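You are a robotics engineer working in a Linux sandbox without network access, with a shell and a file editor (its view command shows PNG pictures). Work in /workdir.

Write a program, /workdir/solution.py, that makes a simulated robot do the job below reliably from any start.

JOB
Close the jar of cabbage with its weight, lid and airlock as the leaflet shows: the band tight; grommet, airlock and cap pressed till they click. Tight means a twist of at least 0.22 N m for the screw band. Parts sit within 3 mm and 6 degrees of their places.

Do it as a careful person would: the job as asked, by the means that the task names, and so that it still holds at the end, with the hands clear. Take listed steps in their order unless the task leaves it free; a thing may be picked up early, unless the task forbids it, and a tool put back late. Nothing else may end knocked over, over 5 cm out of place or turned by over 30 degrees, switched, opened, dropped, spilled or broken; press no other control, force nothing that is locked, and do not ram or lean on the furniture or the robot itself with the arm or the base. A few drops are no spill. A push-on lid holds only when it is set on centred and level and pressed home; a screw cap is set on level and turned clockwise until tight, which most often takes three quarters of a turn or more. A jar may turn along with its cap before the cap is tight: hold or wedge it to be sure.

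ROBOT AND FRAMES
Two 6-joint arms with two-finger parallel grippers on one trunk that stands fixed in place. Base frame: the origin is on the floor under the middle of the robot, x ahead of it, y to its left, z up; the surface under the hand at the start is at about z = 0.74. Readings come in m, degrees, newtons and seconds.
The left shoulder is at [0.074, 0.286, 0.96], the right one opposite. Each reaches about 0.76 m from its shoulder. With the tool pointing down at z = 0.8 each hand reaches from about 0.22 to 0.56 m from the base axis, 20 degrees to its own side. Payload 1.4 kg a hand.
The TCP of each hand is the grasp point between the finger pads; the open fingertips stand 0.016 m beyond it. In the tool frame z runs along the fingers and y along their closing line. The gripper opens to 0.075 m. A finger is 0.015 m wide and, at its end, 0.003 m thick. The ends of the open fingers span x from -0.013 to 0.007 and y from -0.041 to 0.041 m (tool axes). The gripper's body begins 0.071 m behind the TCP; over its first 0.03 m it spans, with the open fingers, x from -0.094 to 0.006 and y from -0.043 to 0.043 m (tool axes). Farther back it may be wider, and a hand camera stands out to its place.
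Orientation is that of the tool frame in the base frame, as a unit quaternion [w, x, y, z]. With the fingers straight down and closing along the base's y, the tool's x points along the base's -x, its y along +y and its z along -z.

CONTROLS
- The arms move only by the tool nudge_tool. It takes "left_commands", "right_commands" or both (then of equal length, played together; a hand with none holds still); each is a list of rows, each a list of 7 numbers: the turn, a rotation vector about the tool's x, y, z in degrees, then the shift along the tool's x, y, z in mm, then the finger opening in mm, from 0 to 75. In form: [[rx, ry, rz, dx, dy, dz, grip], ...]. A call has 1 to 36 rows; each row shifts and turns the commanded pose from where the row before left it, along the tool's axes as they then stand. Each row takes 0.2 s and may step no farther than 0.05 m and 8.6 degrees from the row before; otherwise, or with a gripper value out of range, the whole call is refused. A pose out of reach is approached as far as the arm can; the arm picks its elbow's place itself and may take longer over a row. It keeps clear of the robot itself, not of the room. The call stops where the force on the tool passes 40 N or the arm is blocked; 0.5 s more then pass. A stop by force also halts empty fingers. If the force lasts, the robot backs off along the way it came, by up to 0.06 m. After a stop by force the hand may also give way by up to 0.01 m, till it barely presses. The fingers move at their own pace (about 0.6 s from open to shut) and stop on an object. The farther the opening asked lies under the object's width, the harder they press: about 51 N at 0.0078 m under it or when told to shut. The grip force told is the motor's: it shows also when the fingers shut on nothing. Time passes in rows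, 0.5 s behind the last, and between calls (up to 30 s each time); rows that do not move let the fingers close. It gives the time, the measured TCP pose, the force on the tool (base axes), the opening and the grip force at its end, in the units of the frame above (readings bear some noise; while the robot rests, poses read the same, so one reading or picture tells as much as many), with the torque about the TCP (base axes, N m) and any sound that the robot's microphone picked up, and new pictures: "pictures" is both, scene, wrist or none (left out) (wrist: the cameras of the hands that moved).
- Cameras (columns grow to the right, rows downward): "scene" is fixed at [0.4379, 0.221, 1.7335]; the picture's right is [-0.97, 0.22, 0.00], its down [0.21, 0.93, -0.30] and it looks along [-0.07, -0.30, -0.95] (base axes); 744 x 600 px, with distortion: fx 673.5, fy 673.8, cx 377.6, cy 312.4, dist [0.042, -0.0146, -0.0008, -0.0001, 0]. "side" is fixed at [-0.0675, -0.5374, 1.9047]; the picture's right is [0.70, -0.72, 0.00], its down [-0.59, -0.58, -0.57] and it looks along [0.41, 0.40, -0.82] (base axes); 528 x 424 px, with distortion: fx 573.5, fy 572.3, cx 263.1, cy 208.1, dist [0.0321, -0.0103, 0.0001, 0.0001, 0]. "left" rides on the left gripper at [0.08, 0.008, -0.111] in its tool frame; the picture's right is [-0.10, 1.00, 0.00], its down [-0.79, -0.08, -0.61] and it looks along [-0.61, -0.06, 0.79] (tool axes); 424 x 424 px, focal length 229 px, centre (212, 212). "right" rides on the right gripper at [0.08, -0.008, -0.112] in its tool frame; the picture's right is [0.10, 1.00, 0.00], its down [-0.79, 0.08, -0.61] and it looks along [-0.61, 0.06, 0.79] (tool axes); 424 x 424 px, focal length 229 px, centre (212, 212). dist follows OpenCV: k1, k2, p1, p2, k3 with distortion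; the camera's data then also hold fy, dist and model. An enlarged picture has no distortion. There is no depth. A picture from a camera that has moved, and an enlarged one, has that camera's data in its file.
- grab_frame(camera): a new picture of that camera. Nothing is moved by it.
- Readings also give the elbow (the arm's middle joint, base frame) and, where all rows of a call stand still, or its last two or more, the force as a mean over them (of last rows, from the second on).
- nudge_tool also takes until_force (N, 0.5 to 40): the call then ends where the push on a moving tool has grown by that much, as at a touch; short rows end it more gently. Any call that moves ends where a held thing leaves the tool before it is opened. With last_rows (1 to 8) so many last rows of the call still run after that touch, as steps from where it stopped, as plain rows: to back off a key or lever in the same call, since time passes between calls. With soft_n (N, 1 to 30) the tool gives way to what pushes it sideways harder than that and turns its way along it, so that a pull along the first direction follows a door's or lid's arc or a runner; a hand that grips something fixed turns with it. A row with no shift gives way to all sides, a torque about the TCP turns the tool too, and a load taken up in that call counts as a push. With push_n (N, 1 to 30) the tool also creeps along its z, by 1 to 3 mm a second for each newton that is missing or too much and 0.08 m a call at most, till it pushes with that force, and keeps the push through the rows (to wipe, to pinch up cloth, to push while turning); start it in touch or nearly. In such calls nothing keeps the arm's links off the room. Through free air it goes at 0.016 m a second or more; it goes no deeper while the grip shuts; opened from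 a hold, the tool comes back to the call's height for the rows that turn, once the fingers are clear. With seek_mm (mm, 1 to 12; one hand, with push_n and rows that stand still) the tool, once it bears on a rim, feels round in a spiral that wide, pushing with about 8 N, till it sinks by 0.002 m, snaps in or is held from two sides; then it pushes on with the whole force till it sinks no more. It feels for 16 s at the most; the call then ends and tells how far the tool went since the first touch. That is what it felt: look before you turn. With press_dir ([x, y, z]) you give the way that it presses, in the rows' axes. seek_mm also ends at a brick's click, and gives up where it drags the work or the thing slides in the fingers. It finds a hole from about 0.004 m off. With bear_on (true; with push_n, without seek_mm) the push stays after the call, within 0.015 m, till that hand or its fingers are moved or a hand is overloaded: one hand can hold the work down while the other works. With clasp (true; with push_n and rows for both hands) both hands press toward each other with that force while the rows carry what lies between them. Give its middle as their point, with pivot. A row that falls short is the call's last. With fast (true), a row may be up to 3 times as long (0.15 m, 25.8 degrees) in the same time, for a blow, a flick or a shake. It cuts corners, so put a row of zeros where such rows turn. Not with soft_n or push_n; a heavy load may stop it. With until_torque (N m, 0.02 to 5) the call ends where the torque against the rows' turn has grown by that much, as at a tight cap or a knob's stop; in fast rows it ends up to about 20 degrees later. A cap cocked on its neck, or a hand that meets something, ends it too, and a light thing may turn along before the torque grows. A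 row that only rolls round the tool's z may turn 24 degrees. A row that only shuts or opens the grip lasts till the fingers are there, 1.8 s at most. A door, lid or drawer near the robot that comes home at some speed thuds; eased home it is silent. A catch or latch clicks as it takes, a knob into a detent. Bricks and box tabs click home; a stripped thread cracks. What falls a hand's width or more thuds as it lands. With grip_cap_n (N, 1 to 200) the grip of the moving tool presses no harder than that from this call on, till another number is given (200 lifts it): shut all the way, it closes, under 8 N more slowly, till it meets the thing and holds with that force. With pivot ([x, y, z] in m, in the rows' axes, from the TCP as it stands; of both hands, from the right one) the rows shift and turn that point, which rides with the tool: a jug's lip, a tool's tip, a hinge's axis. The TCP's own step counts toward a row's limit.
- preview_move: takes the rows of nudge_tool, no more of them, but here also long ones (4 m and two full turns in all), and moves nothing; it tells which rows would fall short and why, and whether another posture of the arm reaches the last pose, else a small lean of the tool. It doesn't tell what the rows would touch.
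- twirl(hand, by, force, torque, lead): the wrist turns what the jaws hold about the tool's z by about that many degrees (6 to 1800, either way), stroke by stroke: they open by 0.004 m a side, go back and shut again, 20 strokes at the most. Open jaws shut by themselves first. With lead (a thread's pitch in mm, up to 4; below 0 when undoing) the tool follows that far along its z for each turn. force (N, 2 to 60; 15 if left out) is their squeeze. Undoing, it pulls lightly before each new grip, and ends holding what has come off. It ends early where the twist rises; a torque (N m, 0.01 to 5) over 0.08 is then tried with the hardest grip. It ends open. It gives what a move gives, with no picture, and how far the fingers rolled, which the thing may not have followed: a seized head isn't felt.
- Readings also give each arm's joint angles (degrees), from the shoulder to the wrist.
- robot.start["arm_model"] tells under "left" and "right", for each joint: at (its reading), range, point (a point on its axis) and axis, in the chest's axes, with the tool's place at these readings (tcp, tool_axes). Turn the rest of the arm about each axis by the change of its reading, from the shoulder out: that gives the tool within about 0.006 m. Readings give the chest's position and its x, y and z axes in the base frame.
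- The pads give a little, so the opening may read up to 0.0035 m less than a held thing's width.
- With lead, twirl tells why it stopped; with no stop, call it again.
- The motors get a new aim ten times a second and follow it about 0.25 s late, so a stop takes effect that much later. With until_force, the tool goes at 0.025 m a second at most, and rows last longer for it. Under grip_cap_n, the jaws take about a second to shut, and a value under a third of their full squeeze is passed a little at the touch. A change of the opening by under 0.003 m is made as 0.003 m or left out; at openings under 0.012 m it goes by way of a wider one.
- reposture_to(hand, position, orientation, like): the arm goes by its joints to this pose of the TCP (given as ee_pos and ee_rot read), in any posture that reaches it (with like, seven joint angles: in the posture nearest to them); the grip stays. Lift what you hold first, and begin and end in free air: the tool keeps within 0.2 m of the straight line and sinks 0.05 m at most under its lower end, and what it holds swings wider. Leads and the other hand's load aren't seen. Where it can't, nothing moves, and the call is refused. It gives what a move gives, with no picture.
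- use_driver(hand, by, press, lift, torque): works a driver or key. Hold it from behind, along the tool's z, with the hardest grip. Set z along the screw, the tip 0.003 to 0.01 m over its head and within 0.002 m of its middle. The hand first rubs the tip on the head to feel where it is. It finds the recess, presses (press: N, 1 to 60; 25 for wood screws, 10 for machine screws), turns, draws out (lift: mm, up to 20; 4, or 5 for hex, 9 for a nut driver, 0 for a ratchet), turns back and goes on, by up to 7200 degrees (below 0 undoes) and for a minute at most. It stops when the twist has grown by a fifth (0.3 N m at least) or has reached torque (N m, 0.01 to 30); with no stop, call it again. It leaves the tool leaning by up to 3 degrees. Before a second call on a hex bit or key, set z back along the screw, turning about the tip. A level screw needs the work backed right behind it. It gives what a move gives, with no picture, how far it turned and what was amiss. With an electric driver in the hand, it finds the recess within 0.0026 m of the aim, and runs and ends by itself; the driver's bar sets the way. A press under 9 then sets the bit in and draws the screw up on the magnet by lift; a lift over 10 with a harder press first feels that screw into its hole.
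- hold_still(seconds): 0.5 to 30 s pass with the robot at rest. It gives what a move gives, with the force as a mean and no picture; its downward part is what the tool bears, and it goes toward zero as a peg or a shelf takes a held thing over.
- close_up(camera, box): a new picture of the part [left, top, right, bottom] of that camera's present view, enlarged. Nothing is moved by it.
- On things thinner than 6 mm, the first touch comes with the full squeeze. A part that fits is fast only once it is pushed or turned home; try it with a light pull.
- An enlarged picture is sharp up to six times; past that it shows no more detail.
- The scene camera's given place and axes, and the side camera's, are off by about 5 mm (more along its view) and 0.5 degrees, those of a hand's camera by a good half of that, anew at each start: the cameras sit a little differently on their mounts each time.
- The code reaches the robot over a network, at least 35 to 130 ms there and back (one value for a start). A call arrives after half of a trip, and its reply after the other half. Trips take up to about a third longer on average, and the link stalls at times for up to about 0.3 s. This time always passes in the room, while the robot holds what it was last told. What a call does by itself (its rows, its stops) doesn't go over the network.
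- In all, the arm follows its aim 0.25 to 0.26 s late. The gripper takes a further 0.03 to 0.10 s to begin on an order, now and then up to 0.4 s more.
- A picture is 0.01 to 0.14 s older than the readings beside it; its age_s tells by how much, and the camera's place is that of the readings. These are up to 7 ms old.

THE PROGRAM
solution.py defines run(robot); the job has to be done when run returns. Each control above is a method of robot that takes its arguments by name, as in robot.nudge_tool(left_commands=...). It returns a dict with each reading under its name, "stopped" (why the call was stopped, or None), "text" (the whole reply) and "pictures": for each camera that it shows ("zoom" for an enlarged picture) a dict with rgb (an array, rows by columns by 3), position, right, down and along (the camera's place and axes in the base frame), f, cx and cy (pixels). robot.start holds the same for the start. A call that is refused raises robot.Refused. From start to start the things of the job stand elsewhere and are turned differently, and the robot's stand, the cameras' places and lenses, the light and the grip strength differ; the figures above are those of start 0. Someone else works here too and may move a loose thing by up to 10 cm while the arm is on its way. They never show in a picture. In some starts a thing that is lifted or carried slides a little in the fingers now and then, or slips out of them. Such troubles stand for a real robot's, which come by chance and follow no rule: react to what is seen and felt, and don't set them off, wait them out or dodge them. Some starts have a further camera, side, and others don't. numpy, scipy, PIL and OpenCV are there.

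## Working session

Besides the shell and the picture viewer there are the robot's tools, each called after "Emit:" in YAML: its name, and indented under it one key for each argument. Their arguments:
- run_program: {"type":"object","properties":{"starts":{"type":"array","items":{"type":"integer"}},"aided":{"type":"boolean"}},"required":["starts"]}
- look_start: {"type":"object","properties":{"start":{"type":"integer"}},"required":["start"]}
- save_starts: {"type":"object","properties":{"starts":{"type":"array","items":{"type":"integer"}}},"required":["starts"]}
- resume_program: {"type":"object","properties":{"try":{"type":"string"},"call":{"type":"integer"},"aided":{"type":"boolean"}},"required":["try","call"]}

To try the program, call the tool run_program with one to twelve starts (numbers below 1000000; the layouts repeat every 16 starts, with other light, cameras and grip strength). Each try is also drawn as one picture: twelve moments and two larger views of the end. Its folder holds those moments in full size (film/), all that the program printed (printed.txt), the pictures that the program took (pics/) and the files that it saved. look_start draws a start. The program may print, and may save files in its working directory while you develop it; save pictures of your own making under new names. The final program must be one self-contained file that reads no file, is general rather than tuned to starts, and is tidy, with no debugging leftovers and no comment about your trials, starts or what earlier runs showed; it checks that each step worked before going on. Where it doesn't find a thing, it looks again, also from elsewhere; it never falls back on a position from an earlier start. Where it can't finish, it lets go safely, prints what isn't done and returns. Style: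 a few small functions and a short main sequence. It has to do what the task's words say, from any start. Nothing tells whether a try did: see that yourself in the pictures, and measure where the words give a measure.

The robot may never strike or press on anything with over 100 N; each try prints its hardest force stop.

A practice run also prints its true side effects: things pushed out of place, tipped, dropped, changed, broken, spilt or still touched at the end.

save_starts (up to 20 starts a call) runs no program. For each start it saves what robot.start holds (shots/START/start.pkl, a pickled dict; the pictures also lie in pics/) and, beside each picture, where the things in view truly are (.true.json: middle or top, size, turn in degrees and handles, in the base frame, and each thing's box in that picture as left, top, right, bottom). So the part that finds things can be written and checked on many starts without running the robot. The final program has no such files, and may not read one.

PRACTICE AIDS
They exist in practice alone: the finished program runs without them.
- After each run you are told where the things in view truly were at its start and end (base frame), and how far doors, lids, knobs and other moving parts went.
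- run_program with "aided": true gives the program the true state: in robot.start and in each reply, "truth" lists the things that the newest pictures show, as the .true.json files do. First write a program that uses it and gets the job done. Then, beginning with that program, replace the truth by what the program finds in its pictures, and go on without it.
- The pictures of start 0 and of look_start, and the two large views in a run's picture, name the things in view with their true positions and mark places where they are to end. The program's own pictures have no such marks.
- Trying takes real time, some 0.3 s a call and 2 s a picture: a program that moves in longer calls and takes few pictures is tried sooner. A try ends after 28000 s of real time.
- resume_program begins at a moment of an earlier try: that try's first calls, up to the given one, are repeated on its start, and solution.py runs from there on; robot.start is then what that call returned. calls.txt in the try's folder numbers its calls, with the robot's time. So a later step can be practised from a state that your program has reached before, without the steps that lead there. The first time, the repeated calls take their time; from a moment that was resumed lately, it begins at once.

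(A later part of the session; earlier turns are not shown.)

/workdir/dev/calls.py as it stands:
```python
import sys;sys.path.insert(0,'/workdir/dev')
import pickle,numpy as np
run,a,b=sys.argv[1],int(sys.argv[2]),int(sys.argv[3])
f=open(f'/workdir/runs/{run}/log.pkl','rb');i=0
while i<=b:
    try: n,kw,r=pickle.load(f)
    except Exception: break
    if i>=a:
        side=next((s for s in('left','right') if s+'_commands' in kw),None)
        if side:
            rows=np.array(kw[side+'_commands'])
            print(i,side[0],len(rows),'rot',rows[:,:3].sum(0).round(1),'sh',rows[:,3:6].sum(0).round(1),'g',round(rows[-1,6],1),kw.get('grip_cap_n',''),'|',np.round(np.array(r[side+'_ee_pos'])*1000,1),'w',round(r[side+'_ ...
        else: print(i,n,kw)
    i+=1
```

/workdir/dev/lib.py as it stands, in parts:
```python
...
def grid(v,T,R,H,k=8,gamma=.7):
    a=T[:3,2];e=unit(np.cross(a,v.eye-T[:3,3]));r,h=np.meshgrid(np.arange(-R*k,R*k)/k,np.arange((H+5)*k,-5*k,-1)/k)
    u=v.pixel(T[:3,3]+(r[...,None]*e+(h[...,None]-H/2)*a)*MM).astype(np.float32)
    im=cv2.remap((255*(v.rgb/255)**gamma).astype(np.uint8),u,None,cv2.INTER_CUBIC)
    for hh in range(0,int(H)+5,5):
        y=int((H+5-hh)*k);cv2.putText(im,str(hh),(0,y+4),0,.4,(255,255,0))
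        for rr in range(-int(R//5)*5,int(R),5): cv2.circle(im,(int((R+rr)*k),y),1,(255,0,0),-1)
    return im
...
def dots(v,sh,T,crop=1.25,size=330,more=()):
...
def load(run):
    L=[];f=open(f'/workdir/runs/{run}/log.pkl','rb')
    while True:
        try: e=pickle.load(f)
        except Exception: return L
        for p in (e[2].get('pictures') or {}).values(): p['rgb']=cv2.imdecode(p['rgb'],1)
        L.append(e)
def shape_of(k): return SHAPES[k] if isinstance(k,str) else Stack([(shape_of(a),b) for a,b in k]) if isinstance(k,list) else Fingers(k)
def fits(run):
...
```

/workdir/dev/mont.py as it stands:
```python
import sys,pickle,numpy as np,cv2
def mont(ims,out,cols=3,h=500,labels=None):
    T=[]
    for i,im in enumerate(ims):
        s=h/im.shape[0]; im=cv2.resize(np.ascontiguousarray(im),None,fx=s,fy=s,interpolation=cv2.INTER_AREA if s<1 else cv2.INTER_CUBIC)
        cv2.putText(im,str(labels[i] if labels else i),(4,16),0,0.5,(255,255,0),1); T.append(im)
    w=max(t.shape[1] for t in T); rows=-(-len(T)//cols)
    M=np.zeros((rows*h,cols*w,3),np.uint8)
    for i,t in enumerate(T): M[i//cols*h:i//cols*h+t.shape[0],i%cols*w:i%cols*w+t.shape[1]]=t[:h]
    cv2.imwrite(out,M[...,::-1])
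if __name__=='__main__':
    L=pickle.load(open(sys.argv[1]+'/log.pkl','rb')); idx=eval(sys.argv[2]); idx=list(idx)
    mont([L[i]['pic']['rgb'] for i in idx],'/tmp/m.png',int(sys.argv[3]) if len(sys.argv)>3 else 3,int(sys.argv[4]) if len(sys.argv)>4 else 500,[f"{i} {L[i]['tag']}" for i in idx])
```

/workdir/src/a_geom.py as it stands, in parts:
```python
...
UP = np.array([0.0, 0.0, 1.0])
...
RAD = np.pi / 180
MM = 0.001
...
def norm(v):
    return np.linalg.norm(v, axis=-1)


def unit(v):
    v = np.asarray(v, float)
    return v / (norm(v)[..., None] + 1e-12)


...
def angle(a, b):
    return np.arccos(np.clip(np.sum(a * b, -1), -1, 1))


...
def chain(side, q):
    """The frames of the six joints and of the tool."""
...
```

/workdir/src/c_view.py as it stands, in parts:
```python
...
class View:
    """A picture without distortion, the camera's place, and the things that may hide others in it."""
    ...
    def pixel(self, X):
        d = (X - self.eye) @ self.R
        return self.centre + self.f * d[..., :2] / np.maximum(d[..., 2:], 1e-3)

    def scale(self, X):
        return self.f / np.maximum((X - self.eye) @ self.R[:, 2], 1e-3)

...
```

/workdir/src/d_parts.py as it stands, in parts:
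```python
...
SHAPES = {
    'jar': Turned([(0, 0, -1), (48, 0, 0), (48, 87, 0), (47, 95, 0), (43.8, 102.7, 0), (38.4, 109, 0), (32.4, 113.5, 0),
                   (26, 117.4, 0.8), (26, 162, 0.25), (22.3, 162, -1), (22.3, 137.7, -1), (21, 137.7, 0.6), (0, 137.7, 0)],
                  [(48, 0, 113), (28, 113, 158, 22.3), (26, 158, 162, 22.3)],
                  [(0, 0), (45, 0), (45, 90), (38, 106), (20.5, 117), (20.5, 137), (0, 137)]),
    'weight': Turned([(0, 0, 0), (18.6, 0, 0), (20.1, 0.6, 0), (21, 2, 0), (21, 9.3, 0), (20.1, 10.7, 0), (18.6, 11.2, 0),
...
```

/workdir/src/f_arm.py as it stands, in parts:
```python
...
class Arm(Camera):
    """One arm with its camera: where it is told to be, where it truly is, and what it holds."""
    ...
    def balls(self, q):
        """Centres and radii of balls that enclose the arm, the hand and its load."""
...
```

```bash
cd /workdir && cat > dev/w1.py <<'EOF'
exec(open('/workdir/dev/lib.py').read())
out=pickle.load(open('/workdir/runs/034_start0/wrist.pkl','rb'));start=load('034_start0')[0][2]
class Rb: pass
r=Rb();r.start=start;a=Arm(r,'right');ims=[]
for q,V in out:
    c,rad=a.balls(q);F=chain('right',q)
    for k,(rgb,C,f,ctr) in enumerate(V[:int(sys.argv[1])]):
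        v=View.__new__(View);v.camera=C;v.f=f;v.centre=ctr
        z=500/(2*0.24*v.scale(F[4][:3,3]));u0=v.pixel(F[4][:3,3]);A=np.array([[z,0,250-u0[0]*z],[0,z,250-u0[1]*z]])
        im=cv2.warpAffine(np.uint8(255*(rgb/255.)**.6),A,(500,500),flags=cv2.INTER_CUBIC);px=lambda X:tuple(np.round(v.pixel(X)@A[:,:2].T+A[:,2]).astype(int))
        m=np.zeros((500,500),np.uint8)
        for p,s in zip(c,rad): cv2.circle(m,px(p),int(s*v.scale(p)*z/ (unit(p-v.eye)@v.R[:,2])**.5)+1,255,-1)
        cv2.drawContours(im,cv2.findContours(m,cv2.RETR_EXTERNAL,cv2.CHAIN_APPROX_NONE)[0],-1,(255,255,0),1)
        for j in (3,4):
            for ax,col in zip(range(3),((255,0,0),(0,255,0),(0,100,255))):
                if j==3 or ax==2: cv2.line(im,px(F[j][:3,3]),px(F[j][:3,3]+0.1*F[j][:3,ax]),col,1)
        ims.append(im[::-1,::-1].copy() if k==0 else im)
mont(ims,'/tmp/m.png',3,500,['']*len(ims))
EOF
python3 dev/w1.py 2
```

```text
(no output)
```

View /tmp/m.png

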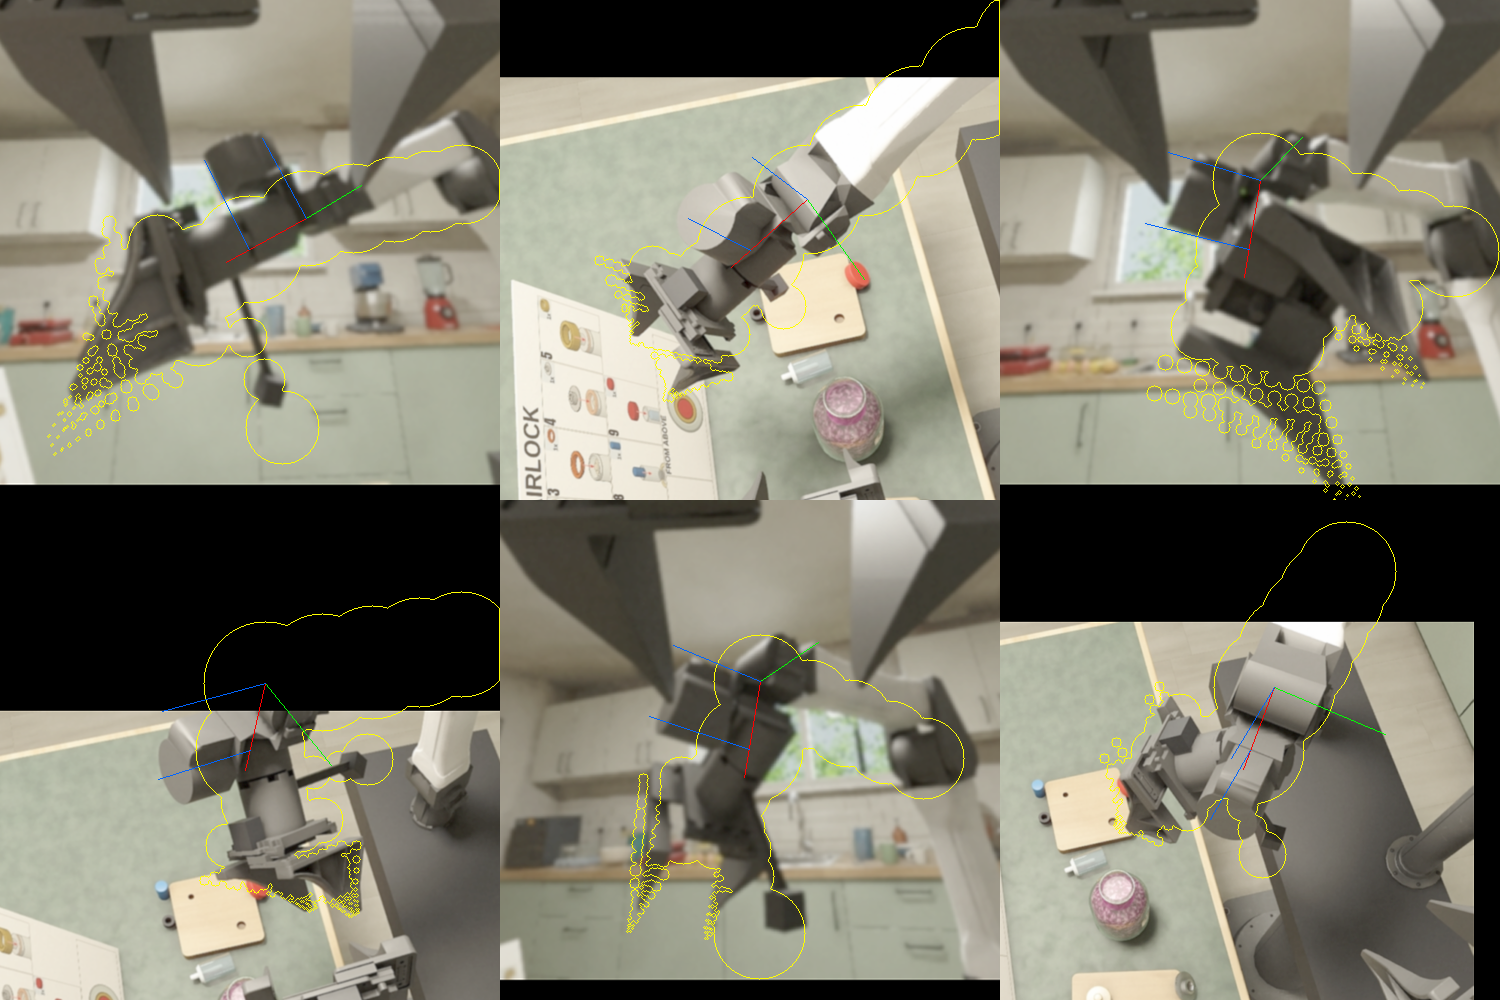

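```bash
cd /workdir; for s in 90 81; do sed -n '/===== grommet/,$p' runs/033_start$s/out.txt | cut -c1-170 | head -16; done; sed -n '/===== bell/,$p' runs/033_start87/out.txt | cut -c1-170 | grep -v "measure body\|register" | head -28
```

```text
===== grommet 498 cpu 85
  [502] jar 0.48 [ 0.08 -0.2 ] [0.491, 0.034, 0.821] 19.0 0
  [507] recognise grommet 2 sh 0.98 ev 4.2 riv 1.7 t0 [ 0.39 -0.12]
  [507] located grommet [ -97.9 -158.3   10. ] t0 TRUE [ -97. -158.   10.] t0
  [507] plan left lean 30 w 21.0 [-2.28  2.53 19.64] value 1.68 None
  [512] aim grommet 0.97 [ -97.6 -158.9   10.4] t0 TRUE [ -97. -158.   10.] t0
  [519] took grommet width 15.4 4.2
  [521] register left 0.81 [-2.4 -1.   3.1] elbow 64
  [523] register left 0.8 [-0.   0.1 -0.3] elbow 64
  [524] register right 0.78 [-1.8 -1.2  0.8] elbow 107
  [524]   measure lid [0.9, 0.91] moved [ 0.1 -0.2  0.   0.  -0.1] at [ -0.4   0.5 162.5] t0 TRUE [  0.   1. 161.] t0
  [524]   measure grommet [0.39, 0.79] moved [ -1.8   2.8  -3.6 -11.1 -16.5] at [ -5.9   3.8 196. ] t20 TRUE [ -6.   2. 194.] t19
  [525]  thud
  [526]  thud
  [531] STOPPED: stopped in row 8 (left hand): the arm was blocked (hand on something outside); the commanded pose is now the measured one 
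grommet: the left arm was stopped: stopped in row 8 (left hand): the arm was blocked (hand on something outside); the commanded pose is now the measured one
===== grommet 573 cpu 97
  [577] jar 0.72 [ 2.3  -0.72] [0.556, -0.042, 0.821] 102.0 0
  [582] recognise grommet 2 sh 0.81 ev 4.0 riv 1.5 t90 [ 0.39 -0.18]
  [582] located grommet [-166.4 -138.9    2.4] t90 TRUE [-167. -136.    2.] t90
  [582] plan right lean -42 w 21.0 [ 7.88  0.   11.99] value 0.37 (array([0.46, 0.14, 0.77]), array([0., 0., 1.]))
  [585] aim grommet 0.78 [-168.5 -139.2    4. ] t90 TRUE [-167. -136.    2.] t90
  [598] took grommet width 15.5 5.4
  [615] lowered, left 0.3 [ 0.6 -1.2  2.1 -0.3 -0.6 -0.2]
  [620] jar 0.72 [-0.03  0.  ] [0.556, -0.042, 0.821] 102.0 0
  [626] recognise grommet 2 sh 0.39 ev 2.3 riv 0.9 t0 [0.46 0.14]
  [630] recognise grommet 1 sh 0.90 ev 2.3 riv 1.2 t0 [0.46 0.14]
  [635] recognise grommet 2 sh 0.38 ev 2.1 riv 0.8 t0 [0.46 0.14]
  [639] recognise grommet 1 sh 0.34 ev 0.0 riv -0.2 t126 [ 0.3  -0.04]
  [640] recognise grommet 1 sh 0.36 ev 0.2 riv -0.0 t90 [0.26 0.01]
  [641] recognise grommet 1 sh 0.21 ev -0.2 riv -0.2 t91 [ 0.19 -0.01]
  [642] recognise grommet 1 sh 0.42 ev 0.3 riv -0.1 t91 [0.26 0.01]
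===== bell 733 cpu 160
  [736] jar 0.6 [0.01 0.02] [0.403, 0.017, 0.821] -67.0 0
  [742] recognise bell 2 sh 0.82 ev 3.7 riv 1.0 t89 [ 0.45 -0.04]
  [742] located bell [ 36.  -69.2  -4.9] t89 TRUE [ 34. -72.  -5.] t89
  [742] plan right lean 132 w 22.0 [  1.14 -10.87 -18.55] value 0.04 (array([0.38, 0.24, 0.77]), array([0.71, 0.71, 0.  ]))
bell: the bell is not where it was
  [750] jar 0.6 [-0.01 -0.  ] [0.403, 0.017, 0.821] -67.0 0
  [756] recognise bell 2 sh 0.18 ev -0.2 riv -0.3 t41 [ 0.45 -0.01]
  [759] recognise bell 1 sh 0.55 ev 0.9 riv 0.8 t54 [ 0.5  -0.07]
  [760] recognise bell 1 sh 0.25 ev 0.1 riv 0.1 t0 [ 0.5  -0.06]
  [761] recognise bell 1 sh 0.30 ev 0.4 riv 0.0 t46 [ 0.5  -0.07]
  [766] recognise bell 2 sh 0.77 ev 3.4 riv 1.0 t89 [ 0.5  -0.07]
  [766] located bell [ 88.7 -98.2  -5.1] t89 TRUE [  87. -101.   -5.] t89
  [766] plan right lean 96 w 22.0 [-9.91 -7.2  13.48] value 0.48 None
  [770] aim bell 0.87 [ 89.2 -97.9  -7.6] t89 TRUE [  87. -101.   -5.] t89
  [781] took bell width 20.7 13.3
  [787]   measure bell [0.65, 0.58] moved [-4.  -4.1  1.6  0.2 -1.9] at [ -5.3  -5.3 258.6] t2 TRUE [ -5.  -5. 259.] t3
  [803]   measure bell [0.69, 0.73] moved [ 0.2  0.6  0.6 -1.4 -1.5] at [  0.2   1.2 250.2] t2 TRUE [  0.   1. 251.] t2
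  [809]   measure bell [0.67, 0.64] moved [0.4 0.1 0.2 0.5 0.5] at [  0.3  -0.7 248.9] t1 TRUE [  0.   0. 249.] t2
  [816] lowered, left 0.4 [ 0.2 -1.1  0.9 -0.3  0.5  0. ]
  [821]   measure bell [0.59, 0.67] moved [ 0.2  0.  -0.4  0.2  0.5] at [  1.3  -0.9 225.2] t0 TRUE [  1.   0. 226.] t2
  [830]   measure bell [0.63, 0.7] moved [ 0.2  0.4  0.2 -0.5 -0.1] at [  1.6  -1.9 225.2] t0 TRUE [  2.  -1. 226.] t2
  [842]   measure bell [0.61, 0.66] moved [ 0.2 -0.2  0.   0.3 -0.1] at [  1.7  -1.4 225.4] t1 TRUE [  2.  -1. 226.] t1
  [855]   measure bell [0.59, 0.64] moved [-0.1  0.1 -0.   0.1 -0.1] at [  1.7  -1.4 225.4] t0 TRUE [  1.   0. 226.] t2
  [868]   measure bell [0.58, 0.65] moved [-0.1  0.1  0.1  0.4  0.3] at [  1.4  -1.  225.5] t0 TRUE [  0.   0. 226.] t2
  [881]   measure bell [0.56, 0.71] moved [-0.1 -0.2 -0.  -0.1 -0.1] at [  0.8  -0.6 225.5] t0 TRUE [  0.   1. 227.] t1
bell: the jar is not seen where it was
  [890] jar 0.57 [-1.75 -1.84] [0.401, 0.015, 0.821] -69.0 0
```

```bash
cd /workdir && sed -n '/===== bell/,$p' runs/033_start87/out.txt | cut -c1-170 | sed -n '/\[881\]   measure bell/,$p' | head -12; sed -n '/===== bell/,$p' runs/033_start87/out.txt | grep "register\|measure body" | sed -n '1,22p' | cut -c1-130; cat > /tmp/t.py <<'EOF'
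exec(open('/workdir/dev/lib.py').read())
ims=[];lab=[]
L=load('033_start81')
for n in (621,626): ims.append(cv2.resize(L[n][2]['pictures']['zoom']['rgb'],(300,300)));lab.append(f'81 {n}')
for run,pick in (('033_start90',lambda w,n,k:w=='measure' and n=='grommet' and k<526),('033_start84',lambda w,n,k:w=='measure' and n=='grommet'),('033_start93',lambda w,n,k:w=='measure' and n=='grommet')):
    F=[f for f in fits(run) if isinstance(f[1],str) and pick(f[0],f[1],f[2][0].n)]
    F=[f for f in F if f[4].share<0.45][-1:] or F[-1:]
    for who,name,V,T,m in F:
        for v in V: ims.append(dots(v,shape_of(name),m.pose,crop=2.6,size=300));lab.append(f'{run[-2:]} {v.n} {m.share:.2f}')
mont(ims,'/tmp/m.png',4,300,lab)
EOF
python3 /tmp/t.py
```

```text
  [881]   measure bell [0.56, 0.71] moved [-0.1 -0.2 -0.  -0.1 -0.1] at [  0.8  -0.6 225.5] t0 TRUE [  0.   1. 227.] t1
bell: the jar is not seen where it was
  [890] jar 0.57 [-1.75 -1.84] [0.401, 0.015, 0.821] -69.0 0
  [894] register left 0.65 [-2.7  2.7  0.3] elbow 117
  [895] register right 0.67 [-3.9  2.3 -1.6] elbow 120
  [895]   measure bell [0.73, 0.8] moved [-0.9 -3.   0.4 -0.  -1.7] at [ -0.6  -2.5 199. ] t2 TRUE [  0.  -2. 199.] t1
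  [895]   measure bell [0.73, 0.8] moved [-0.9 -3.   0.4 -0.  -1.7] at [ -0.6  -2.5 199. ] t2 TRUE [  0.  -2. 199.] t1
  [895] INSPECT bell [ 3.1 27.4  1.7] TRUE [  0.  -2. 199.] t1
  [895] NO PLAN
bell: no fingertip gets there
  [900] jar 0.6 [0.07 0.01] [0.401, 0.015, 0.821] -69.0 0
  [904] register left 0.66 [ 0.  0. -0.] elbow 116
  [784] register right 0.63 [-3.4 -4.3 -1.1] elbow 146
  [786] register right 0.63 [-0.2 -0.1 -0. ] elbow 146
  [787] register left 0.7 [0.6 0.6 1. ] elbow 110
  [787]   measure body [0.66, 0.71] moved [0.  0.1 0.  0.4 0.1] at [  0.7  -0.3 171.4] t0 TRUE [  1.   0. 172.] t0
  [802] register right 0.68 [-1.5  1.2 -0.4] elbow 145
  [803] register left 0.7 [-0.2  0.1  0.2] elbow 110
  [803]   measure body [0.68, 0.68] moved [0.  0.  0.  0.1 0. ] at [  0.7  -0.3 171.4] t0 TRUE [  1.   0. 172.] t0
  [808] register right 0.63 [-0.7 -0.2 -0.1] elbow 145
  [809] register left 0.69 [-0.3  0.2  0.1] elbow 110
  [809]   measure body [0.64, 0.66] moved [ 0.   0.   0.  -0.  -0.2] at [  0.7  -0.2 171.5] t0 TRUE [  1.   0. 172.] t0
  [820] register right 0.65 [ 0.3 -0.4  0.8] elbow 147
  [821] register left 0.71 [ 0.1 -0.1 -0.1] elbow 110
  [821]   measure body [0.62, 0.74] moved [-0.1  0.1  0.1  0.1  0.1] at [  0.6  -0.1 171.5] t0 TRUE [  1.   0. 172.] t0
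  [829] register right 0.65 [ 1.1 -1.5  0.4] elbow 147
  [830] register left 0.71 [-0.1 -0.1  0.1] elbow 110
  [830]   measure body [0.6, 0.74] moved [-0.   0.   0.  -0.1  0.1] at [  0.6  -0.1 171.6] t0 TRUE [  1.   0. 172.] t0
  [841] register right 0.64 [ 0.6 -0.7  0.1] elbow 147
  [842] register left 0.72 [-0.  -0.1 -0. ] elbow 110
  [842]   measure body [0.59, 0.74] moved [ 0.  -0.  -0.   0.  -0.1] at [  0.6  -0.2 171.5] t0 TRUE [  1.   0. 172.] t0
  [854] register right 0.63 [ 0.8 -1.  -0. ] elbow 147
  [855] register left 0.71 [-0.2 -0.1  0. ] elbow 110
  [855]   measure body [0.59, 0.72] moved [-0.1  0.1  0.  -0.1  0. ] at [  0.5  -0.1 171.6] t0 TRUE [  0.   0. 172.] t0
```

View /tmp/m.png

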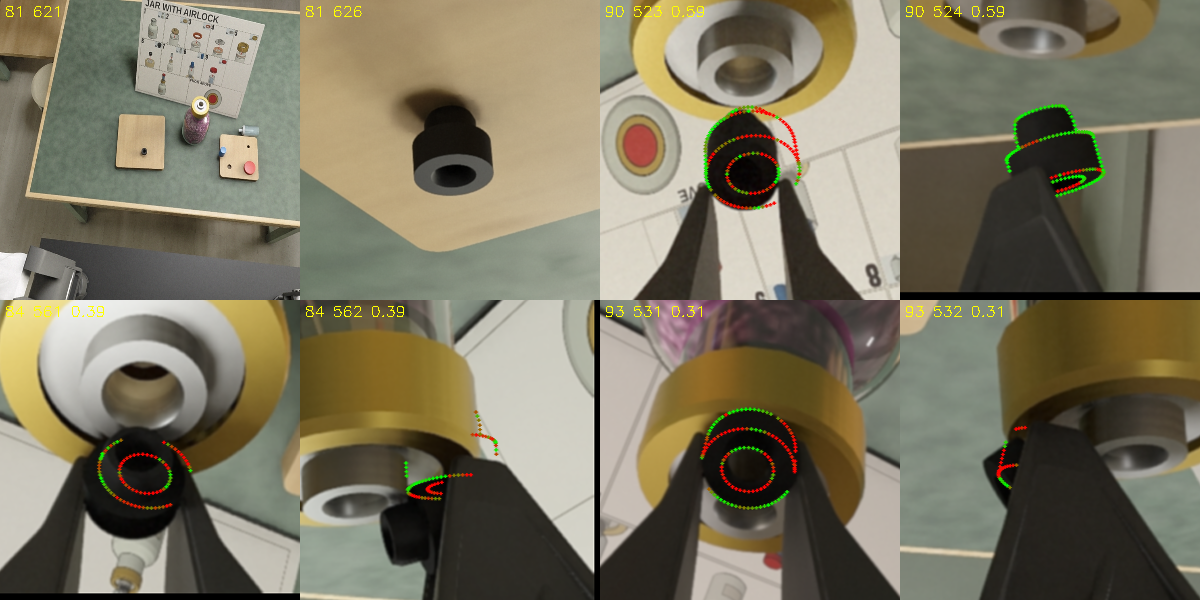

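```bash
cd /workdir && for s in 84 93; do sed -n '/===== grommet/,$p' runs/033_start$s/out.txt | grep -v "measure lid\|register" | cut -c1-150 | sed -n '4,13p'; done; grep -h "took grommet" runs/03[123]_start*/out.txt | awk '{printf "%s/%s ", $5,$6}'; echo; for p in weight ring lid band body bell cap; do echo -n "$p: "; grep -h "took $p" runs/033_start*/out.txt | awk '{printf "%s/%s ", $5,$6}' | cut -c1-200; echo; done; grep -n "grommet\|set_grip" dev/p1[0-9].py | grep -i "grip" | head
```

```text
  [520] located grommet [ -67.6 -142.3    9.9] t0 TRUE [ -68. -143.   10.] t0
  [520] plan right lean 18 w 21.0 [-1.87 -0.4  19.75] value 1.84 None
  [523] aim grommet 0.88 [ -67.9 -141.9   10.2] t0 TRUE [ -68. -143.   10.] t0
  [532] took grommet width 15.6 5.5
  [538]   measure grommet [0.35, 0.77] moved [-1.   1.6 -1.1  5.6 -8.6] at [ -6.6  -3.1 197.1] t10 TRUE [ -6.  -5. 196.] t10
  [562]   measure grommet [0.32, 0.45] moved [-2.   1.8 -0.6  5.1  6. ] at [ 19.1  13.3 158.5] t7 TRUE [ 14.   7. 176.] t102
grommet: the grommet is not seen in the fingers
  [568] jar 0.66 [-0.31 -0.47] [0.479, -0.081, 0.821] -12.0 0
grommet: the right arm has no clear way
  [572] jar 0.67 [-0.    0.01] [0.479, -0.081, 0.821] -12.0 0
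  [492] located grommet [ -73.6 -147.8   10.3] t0 TRUE [ -73. -148.   10.] t0
  [492] plan right lean 30 w 21.0 [-3.4   0.   19.64] value 1.68 None
  [495] aim grommet 0.96 [ -72.8 -147.3    9.4] t0 TRUE [ -73. -148.   10.] t0
  [502] took grommet width 15.6 5.1
  [508]   measure grommet [0.35, 0.62] moved [-3.2  1.7  0.4  8.1 -6.1] at [ -6.6  -3.7 198. ] t10 TRUE [ -5.  -6. 198.] t8
  [532]   measure grommet [0.46, 0.17] moved [  5.9   0.6   4.1   8.7 -20.3] at [-16.9  -8.7 165. ] t17 TRUE [-20. -10. 172.] t57
grommet: the grommet is not seen in the fingers
  [538] jar 0.68 [0.31 0.16] [0.57, -0.127, 0.821] -24.0 0
grommet: the right arm has no clear way
  [542] jar 0.68 [0.   0.01] [0.57, -0.127, 0.821] -24.0 0
15.1/6.2 15.7/5.9 16.2/3.9 15.8/6.6 15.6/5.4 15.4/5.5 16.1/5.1 15.8/5.7 15.9/5.2 15.6/5.5 13.1/9.8 15.3/6.8 15.3/6.1 13.3/10.0 16.6/4.6 15.5/5.4 15.3/4.8 15.6/5.5 15.0/6.6 15.4/4.8 12.6/10.7 15.3/5.8 15.0/5.4 15.4/4.2 15.6/5.1 15.2/4.1 16.0/4.7 13.5/10.4 16.3/5.1 15.5/5.5 
weight: 12.6/21.6 13.0/24.6 12.7/25.1 13.0/22.6 12.8/23.7 12.9/23.2 12.9/24.6 12.7/22.9 12.7/25.7 12.9/24.6 12.7/23.4 12.8/23.1 13.0/17.8 

ring: 5.9/14.8 6.2/17.0 5.7/16.8 7.0/40.6 7.9/16.6 6.6/47.7 7.8/12.1 5.7/17.7 6.0/15.2 5.9/16.5 6.5/41.5 6.9/43.9 

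lid: 24.1/21.4 23.8/20.5 23.9/22.4 23.1/25.8 23.1/24.2 23.1/21.9 51.2/22.3 49.8/19.4 23.8/20.9 22.8/20.8 23.1/21.8 23.8/20.6 24.1/20.8 24.1/20.5 23.8/20.8 23.8/21.4 23.1/20.9 23.8/26.0 23.8/21.9 24.0/20.9 

band: 58.5/25.5 58.7/21.5 58.8/25.6 58.5/25.9 57.9/23.9 58.1/21.4 58.8/22.3 58.8/26.0 58.9/26.0 58.5/26.1 58.8/22.1 

body: 33.7/10.6 33.7/9.6 33.3/10.1 32.8/10.7 33.4/14.0 33.0/13.6 32.6/16.0 33.0/15.4 33.5/14.7 32.5/13.2 33.0/15.3 

bell: 20.7/14.2 20.8/13.0 20.8/12.9 20.9/13.8 21.1/6.5 20.7/13.3 21.1/6.8 20.3/12.5 21.0/13.9 21.0/9.4 

cap: 40.0/13.6 40.3/13.0 40.3/13.8 39.6/14.9 40.3/13.6 40.3/13.4 40.2/12.6 40.3/14.6 39.9/13.2 

dev/p12.py:11:    for a in arms: warm_up(a,room);a.set_grip(.075)
```

```bash
cd /workdir && python3 dev/calls.py 033_start93 502 531 | cut -c1-130; grep "^ *\[50[0-9]\]" runs/033_start93/out.txt | grep register
```

```text
502 r 6 rot [-0. -0.  0.] sh [-21.4   0.7 -34.2] g 16.0  | [ 494.9 -273.3  811. ] w 15.6 5.1 [0.4, 1.2, -1.5]  
503 r 16 rot [-12.4   1.  -20.7] sh [-147.7  136.3  -76.8] g 16.0  | [ 562.4 -129.8  970.4] w 15.6 5.0 [-0.4, -0.5, -0.7]  
504 close_up {'camera': 'right', 'box': [126, 49, 307, 230]}
505 l 36 rot [68.7 -9.  85.7] sh [-191.6 -580.5  251.1] g 75.0  | [ 540.8  193.1 1032.2] w 74.9 0.0 [-0.7, 0.1, -0.2]  
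506 l 11 rot [20.5 -2.5 20.7] sh [ -51.5 -187.9  114.7] g 75.0  | [ 502.4  -23.9 1003. ] w 74.9 0.0 [-2.0, 1.6, -0.1]  
507 close_up {'camera': 'right', 'box': [128, 53, 306, 231]}
508 close_up {'camera': 'left', 'box': [160, 81, 273, 195]}
509 r 9 rot [ 4.3 21.3 -3.2] sh [54.1  3.7 53. ] g 16.0  | [ 560.  -128.   945.6] w 19.5 17.1 [2.2, 0.6, 12.2]  
510 r 10 rot [-0.2 -0.3 -0.2] sh [-1.3  0.9  3.8] g 16.0  | [ 559.9 -128.2  943.8] w 19.9 17.6 [0.4, -0.5, 12.7]  
511 r 12 rot [-0.4 -0.5  0.1] sh [-1.9  1.   2.6] g 16.0  | [ 550.9 -131.2  929.2] w 19.5 12.7 [-2.7, -0.7, 8.9]  
512 r 12 rot [-0.2 -0.7  0.1] sh [-2.5  0.4  2.2] g 16.0  | [ 551.4 -131.3  929.3] w 19.5 12.5 [1.3, 0.1, 12.8]  
513 r 12 rot [-0.3 -0.3  0.1] sh [-0.9  0.8  1.9] g 16.0  | [ 551.9 -131.7  929. ] w 19.5 12.6 [-3.6, -1.5, 8.9]  
514 r 12 rot [-0.2  0.2  0. ] sh [1.2 1.4 1.2] g 16.0  | [ 551.4 -131.3  928.9] w 19.5 13.0 [-1.6, 0.0, 11.7]  
515 r 12 rot [-0.1  0.3  0.1] sh [1.3 0.8 1.4] g 16.0  | [ 551.9 -130.9  928.8] w 19.5 12.5 [-4.0, -0.9, 11.1]  
516 r 12 rot [-0.   0.2  0.1] sh [1.2 0.6 0.9] g 16.0  | [ 550.9 -130.   928.3] w 19.5 12.4 [-3.2, -1.8, 14.2]  
517 r 12 rot [-0.1  0.3  0. ] sh [ 1.6 -0.5  1.8] g 16.0  | [ 551.3 -130.3  928.4] w 19.5 11.9 [-1.3, 0.1, 15.1]  
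518 r 12 rot [-0.   0.3  0.1] sh [ 1.4 -0.1  1.4] g 16.0  | [ 552.  -131.1  928.4] w 19.5 12.6 [-0.8, -1.2, 15.6]  
519 r 12 rot [-0.1  0.2 -0.1] sh [1.3 0.9 1.1] g 16.0  | [ 551.8 -130.8  928. ] w 19.5 12.2 [-3.1, -0.9, 16.2]  
520 r 13 rot [-0.  0. -0.] sh [-0.2  0.1  3.8] g 16.0  | [ 551.6 -130.4  927.9] w 19.5 12.8 [-3.4, -1.6, 14.7]  
521 r 12 rot [-0.   0.1  0. ] sh [0.7 0.  0.8] g 16.0  | [ 551.4 -130.8  927.6] w 19.5 12.4 [-3.9, -0.9, 16.7]  
522 r 12 rot [-0.1 -0.  -0.1] sh [ 0.2  0.3 -0.4] g 16.0  | [ 551.5 -130.2  928. ] w 19.5 12.6 [-1.3, -1.2, 17.5]  
523 r 12 rot [-0.  0.  0.] sh [ 0.3 -0.3 -0.4] g 16.0  | [ 552.  -131.1  927.8] w 19.5 12.9 [-1.3, -0.8, 17.4]  
524 r 12 rot [-0.  -0.  -0.1] sh [ 0.2  0.8 -0.4] g 16.0  | [ 550.6 -130.5  925.1] w 19.5 12.3 [-2.3, -0.6, 16.3]  
525 r 12 rot [-0.  0.  0.] sh [ 0.3 -0.3 -0.4] g 16.0  | [ 551.5 -130.6  927.5] w 19.5 12.6 [-5.2, -1.7, 15.3]  
526 r 12 rot [0.1 0.  0. ] sh [ 0.3  0.1 -0.4] g 16.0  | [ 551.8 -130.2  927.7] w 19.5 13.0 [-4.2, -1.6, 15.1]  
527 r 12 rot [0.1 0.  0. ] sh [ 0.3 -0.2 -0.4] g 16.0  | [ 552.7 -130.5  927.9] w 19.5 12.7 [-4.2, -2.2, 15.7]  
528 r 12 rot [ 0.1  0.  -0.1] sh [ 0.2  0.4 -0.4] g 16.0  | [ 552.2 -130.   928. ] w 19.5 12.6 [-1.6, -1.2, 18.8]  
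529 r 12 rot [0.1 0.  0. ] sh [ 0.3 -0.2 -0.4] g 16.0  | [ 551.9 -129.9  928. ] w 19.5 12.5 [-2.0, -1.1, 18.8]  
530 r 12 rot [0.2 0.  0. ] sh [ 0.3 -0.4 -0.4] g 16.0  | [ 553.7 -129.2  929.3] w 19.5 12.7 [-4.7, -1.9, 14.9]  
531 close_up {'camera': 'right', 'box': [137, 107, 286, 256]}
  [504] register right 0.75 [-1.5 -1.   0.6] elbow 57
  [507] register right 0.73 [-0.2 -0.   0.2] elbow 57
  [508] register left 0.74 [ 0.9 -0.6  0.9] elbow 67
```

```bash
cd /workdir && python3 dev/calls.py 033_start90 524 527 | cut -c1-130;  python3 dev/calls.py 033_start84 539 541 | cut -c1-130; python3 dev/calls.py 033_start87 881 887 | cut -c1-130; cat > /tmp/t.py <<'EOF'
import re,glob,collections,numpy as np
S=collections.defaultdict(list)
for f in glob.glob('/workdir/runs/03[123]_start*/out.txt'):
    L=open(f).read().split('\n')
    for i,l in enumerate(L):
        if 'INSPECT' in l:
            n=l.split()[2];s=max(np.mean(eval(re.search(r'measure \w+ (\[.*?\])',L[i-k]).group(1))) for k in (1,2));S[n].append(s)
for n,v in S.items(): print(n,len(v),np.sort(v)[:9].round(2),np.median(v).round(2))
B=[l.split('INSPECT bell')[1] for f in glob.glob('/workdir/runs/03[123]_start*/out.txt') for l in open(f) if 'INSPECT bell' in l and '87' not in f];print(''.join(B))
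EOF
python3 /tmp/t.py
```

```text
524 close_up {'camera': 'right', 'box': [154, 90, 251, 187]}
525 l 10 rot [-1.6 25.8  2.3] sh [48.2 -3.2 62.9] g 16.0  | [477.5  45.3 930.8] w 14.9 0.0 [0.0, -0.5, 11.6]  thud
526 l 16 rot [-0.4  2.2  0.8] sh [ 4.5 -0.6 17.3] g 16.0  | [477.6  45.6 930.1] w 14.9 0.0 [-0.8, 0.9, 16.7]  thud
527 l 16 rot [-0.4  0.7  0.3] sh [ 2.  -0.1  5.5] g 16.0  | [477.9  45.9 929.9] w 14.9 0.1 [-2.4, 1.0, 16.8]  
539 r 7 rot [ 0.8 16.2 -0.5] sh [13.6  0.6 56.3] g 16.0  | [493.4 -67.7 943.4] w 19.4 16.0 [-6.4, -2.6, 6.0]  
540 r 7 rot [0.3 0.3 0.2] sh [0.7 1.  2.1] g 16.0  | [504.5 -60.9 945.7] w 19.4 16.3 [-5.1, -3.1, 7.1]  
541 r 9 rot [ 0.1  0.2 -0. ] sh [0.6 0.4 1.3] g 16.0  | [505.  -60.5 945. ] w 19.4 15.7 [-6.9, -3.6, 8.1]  
881 close_up {'camera': 'left', 'box': [141, 34, 282, 175]}
882 r 1 rot [ 0. -0.  0.] sh [0. 0. 0.] g 36.0  | [390.5  19.5 992.4] w 36.0 0.7 [0.2, 0.2, 3.3]  
883 r 6 rot [-0.  -0.  -0.1] sh [  3.6   2.3 -39.9] g 36.0  | [3.568e+02 7.000e-01 9.948e+02] w 36.0 0.3 [2.9, 0.9, 2.0]  
884 close_up {'camera': 'left', 'box': [145, 33, 277, 165]}
885 l 1 rot [-0.6  0.5 -0.4] sh [2.  3.6 0.8] g 75.0  | [ 323.1  110.9 1065.3] w 74.8 0.1 [-0.1, -0.1, 0.4]  
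886 r 2 rot [-2.5 -1.4  0.3] sh [-5.6  9.8  1.6] g 36.0  | [349.3   3.8 980.9] w 35.7 0.0 [0.4, -1.2, -0.2]  
887 l 32 rot [ -80.4   15.  -100.9] sh [  97.4  581.1 -121.2] g 75.0  | [ 106.7  560.2 1087.2] w 74.8 0.1 [-0.2, -0.3, -0.6]  
weight 26 [0.56 0.58 0.58 0.58 0.58 0.6  0.6  0.6  0.61] 0.64
ring 26 [0.81 0.82 0.82 0.83 0.83 0.84 0.84 0.84 0.84] 0.86
lid 24 [0.42 0.61 0.66 0.77 0.78 0.78 0.78 0.79 0.8 ] 0.81
band 36 [0.72 0.73 0.74 0.74 0.78 0.78 0.78 0.78 0.8 ] 0.82
grommet 29 [0.73 0.73 0.74 0.77 0.79 0.8  0.82 0.84 0.84] 0.86
body 27 [0.56 0.61 0.62 0.64 0.64 0.64 0.64 0.64 0.64] 0.68
bell 22 [0.6  0.61 0.62 0.62 0.64 0.66 0.66 0.66 0.66] 0.69
cap 19 [0.71 0.84 0.84 0.85 0.86 0.86 0.86 0.87 0.88] 0.88
 [ 2.5 27.   1.4] TRUE [ -1.  -2. 199.] t3
 [ 2.5 26.9  5.4] TRUE [  2.   0. 199.] t6
 [ 1.9 27.3  1.5] TRUE [  1.   2. 199.] t0
 [ 2.6 27.1  2. ] TRUE [ -2.  -1. 199.] t2
 [ 2.3 27.1  1. ] TRUE [ -2.   0. 199.] t0
 [ 1.5 27.   0.7] TRUE [ -1.   0. 199.] t0
 [ 1.7 27.3  2.8] TRUE [  2.   1. 199.] t0
 [ 2.2 27.2  3.8] TRUE [  2.   0. 199.] t3
 [ 2.5 26.8  1.2] TRUE [  2.   2. 199.] t0
 [ 0.2 27.   0.5] TRUE [  0.   1. 199.] t0
 [ 0.3 27.1  1.5] TRUE [  1.   0. 199.] t0
 [ 3.  26.8  1.3] TRUE [  2.  -2. 199.] t2
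 [ 2.6 27.1  2.9] TRUE [  2.  -2. 199.] t2
 [ 2.5 27.1  2.6] TRUE [ -1.  -3. 199.] t0
```

```bash
cd /workdir && cat > dev/b1.py <<'EOF'
exec(open('/workdir/dev/lib.py').read())
for d in sorted(glob.glob(f'/workdir/runs/{sys.argv[1]}_start*')):
    run=os.path.basename(d)
    if 'INSPECT bell' not in open(d+'/out.txt').read(): continue
    f=open(d+'/fits.pkl','rb');F=[]
    while True:
        try: F.append(pickle.load(f))
        except EOFError: break
    held=[x for x in F if x[0]=='measure' and x[1]=='bell' and x[4][0][2,3]>0.97];fin=[x for x in F if x[0]=='measure' and x[1]=='bell' and x[4][0][2,3]<0.96 and x[2][0][0]>held[-1][2][0][0]]
    body=[x for x in F if x[0]=='measure' and x[1]=='body' and x[2][0][0]<=held[-1][2][0][0]][-1][4][0]
    tool=[b for a,b in held[-1][2][0][2] if not isinstance(a,str)][0];y=unit(tool[:3,1]*[1,1,0]);x=np.cross(y,UP);B=np.array([x,y])
    rel=lambda T:(B@(body[:3,:3]@(np.linalg.inv(body)@T)[:3,3]*0+body[:3,:3]@((np.linalg.inv(body)@T)[:3,3]*[1,1,0]))/MM).round(1)
    tl=lambda T:(B@T[:3,2]/RAD).round(1)
    h=held[-1][4][0];e=max(fin[:3],key=lambda x:x[4][2])[4][0]
    print(run,'lean',round(angle(-tool[:3,2],UP)/RAD),'rounds',len([x for x in held if x[4][0][2,3]<0.99])//2,'body tilt',tl(body),'release',rel(h),tl(h),round((h-body)[2,3]/MM+21,1),'final',rel(e),tl(e),'|',norm(rel(e)).round(1))
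EOF
python3 dev/b1.py 033
```

```text
033_start80 lean 24 rounds 6 body tilt [ 0.4 -0.5] release [-0.2 -0.8] [-1.  -0.2] 54.2 final [-0.8  1.8] [ 0.2 -1. ] | 2.0
033_start82 lean 72 rounds 2 body tilt [-0.2 -0.1] release [ 0.3 -0.5] [-0.1 -0.2] 53.6 final [ 1.6 -0. ] [-1.4 -2. ] | 1.6
033_start84 lean 30 rounds 6 body tilt [ 0.4 -0.2] release [-1.4  0.1] [ 0.7 -0.5] 54.6 final [-1.2  0.1] [ 0.5 -0.5] | 1.2
033_start85 lean 23 rounds 6 body tilt [ 0.1 -0.6] release [-3.  -0.5] [-1.7 -1.5] 53.1 final [ 1.  -2.2] [ 2.1 -3.4] | 2.4
033_start87 lean 95 rounds 6 body tilt [0.1 0.7] release [-0.1 -1.1] [-0.4  0.1] 54.0 final [-4.9 -1.9] [-1.3  1. ] | 5.3
033_start93 lean 43 rounds 1 body tilt [ 0.5 -0.1] release [ 0.2 -0.1] [-0.2 -0.4] 52.0 final [ 1.6 -1.9] [ 0.8 -4.8] | 2.5
033_start94 lean 88 rounds 5 body tilt [ 0.  -0.5] release [-0.2 -0.3] [0.5 0.4] 53.2 final [ 0.2 -0.1] [-0.2 -0.5] | 0.2
033_start95 lean 23 rounds 2 body tilt [ 0.1 -0.5] release [-0.1  0.5] [-0.1  0.2] 54.1 final [0.9 1.4] [-1.4 -0.4] | 1.7
```

```bash
cd /workdir && python3 dev/b1.py '03[12]'; python3 dev/calls.py 033_start85 760 790 | cut -c1-120 | head -14; cat > /tmp/t.py <<'EOF'
exec(open('/workdir/dev/lib.py').read())
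F=[f for f in fits('033_start93') if f[0]=='measure' and f[1]=='bell'][-1];ims=[]
B=[f for f in fits('033_start93') if f[0]=='measure' and f[1]=='body' and f[2][0].n<F[2][0].n][-1]
for v in F[2]: ims.append(grid(v,B[4].pose,22,74,k=7))
G=[f for f in fits('033_start87') if f[0]=='measure' and f[1]=='bell'][-1]
for v in G[2]: ims.append(dots(v,SHAPES['bell'],G[4].pose,crop=2,size=588))
cv2.imwrite('/tmp/m.png',np.hstack(ims)[...,::-1])
EOF
python3 /tmp/t.py
```

```text
031_start73 lean 24 rounds 0 body tilt [ 0.3 -0.5] release [-0.1  0.3] [ 0.4 -0. ] 78.1 final [ 0.4 -0.1] [-0.5 -1.3] | 0.4
031_start75 lean 21 rounds 0 body tilt [0.9 0.1] release [0.3 0.1] [-0.7 -0.7] 80.1 final [0.5 2.6] [-0.4  1.1] | 2.6
032_start64 lean 24 rounds 0 body tilt [ 0.1 -0.5] release [-0.1  0.8] [-0.3 -0.1] 79.0 final [-2.2  0.9] [-1.8 -0.7] | 2.4
032_start67 lean 22 rounds 0 body tilt [ 0.1 -0.5] release [-0.7  0.4] [ 0.5 -0.3] 78.4 final [-1.7 -2.1] [-2.5 -0.8] | 2.7
032_start68 lean 24 rounds 0 body tilt [ 0.5 -0.3] release [-0.5  0.9] [-0.4 -1.3] 79.4 final [ 0.  -3.2] [ 0.1 -1.2] | 3.2
032_start76 lean 26 rounds 0 body tilt [ 0.2 -0.4] release [-0.2  0.2] [-0.6  0.2] 79.4 final [-2.3 -1. ] [-1.  -0.9] | 2.5
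760 r 1 rot [ 0.3 -1.3 -0.1] sh [-6.1 -0.7 -4.4] g 17.0  | [ 345.3  -61.5 1009. ] w 21.1 6.1 [0.9, -0.1, 2.1]  
761 r 1 rot [-0.1 -0.6  0.1] sh [-0.7 -0.2 -1.7] g 17.0  | [ 345.2  -61.5 1009.4] w 21.1 6.6 [1.0, -0.7, 0.8]  
762 r 1 rot [-0.5 -0.2  0.2] sh [-0.5  0.1 -0.9] g 17.0  | [ 345.8  -62.2 1009.2] w 21.1 6.3 [0.4, 0.5, 1.6]  
763 r 1 rot [-0.4 -0.2  0. ] sh [-0.7  0.9 -1.1] g 17.0  | [ 346.   -62.5 1009.2] w 21.1 6.9 [-0.4, 0.3, -1.0]  
764 r 1 rot [-0.3 -0.2 -0.1] sh [-0.7  1.3 -1.1] g 17.0  | [ 346.2  -61.4 1010.6] w 21.1 6.6 [2.2, 1.4, 0.1]  
765 r 1 rot [-0.1  0.2 -0. ] sh [ 0.7  0.8 -0.2] g 17.0  | [ 345.9  -61.  1010.4] w 21.1 6.9 [0.0, -0.9, -0.6]  
766 r 1 rot [-0.1  0.2 -0. ] sh [ 0.8  0.3 -0.4] g 17.0  | [ 345.6  -60.5 1010.6] w 21.1 6.3 [0.9, 0.1, -0.4]  
767 r 1 rot [-0.1  0.2  0.1] sh [ 1.  -0.2 -0.3] g 17.0  | [ 345.4  -61.5 1011.5] w 21.1 6.5 [-1.2, -0.6, -0.9]  
768 r 1 rot [ 0.   0.1 -0.1] sh [0.6 0.2 0.9] g 17.0  | [ 344.2  -60.3 1011.8] w 21.1 6.8 [0.4, -0.7, -0.6]  
769 r 1 rot [ 0.5  0.2 -0.1] sh [ 0.8 -1.4  1.2] g 17.0  | [ 344.   -60.1 1011.8] w 21.1 7.1 [1.7, 1.3, 0.4]  
770 r 1 rot [0.5 0.2 0.1] sh [ 0.8 -1.7  1.2] g 17.0  | [ 344.3  -60.3 1011.5] w 21.1 6.6 [-0.2, -0.4, -0.5]  
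771 r 1 rot [ 0.1  0.2 -0.2] sh [ 0.7 -1.3  0.9] g 17.0  | [ 345.   -61.2 1011.5] w 21.1 5.8 [-0.1, -0.8, 0.7]  
772 close_up {'camera': 'right', 'box': [103, 18, 319, 234]}
773 close_up {'camera': 'left', 'box': [147, 29, 289, 172]}
```

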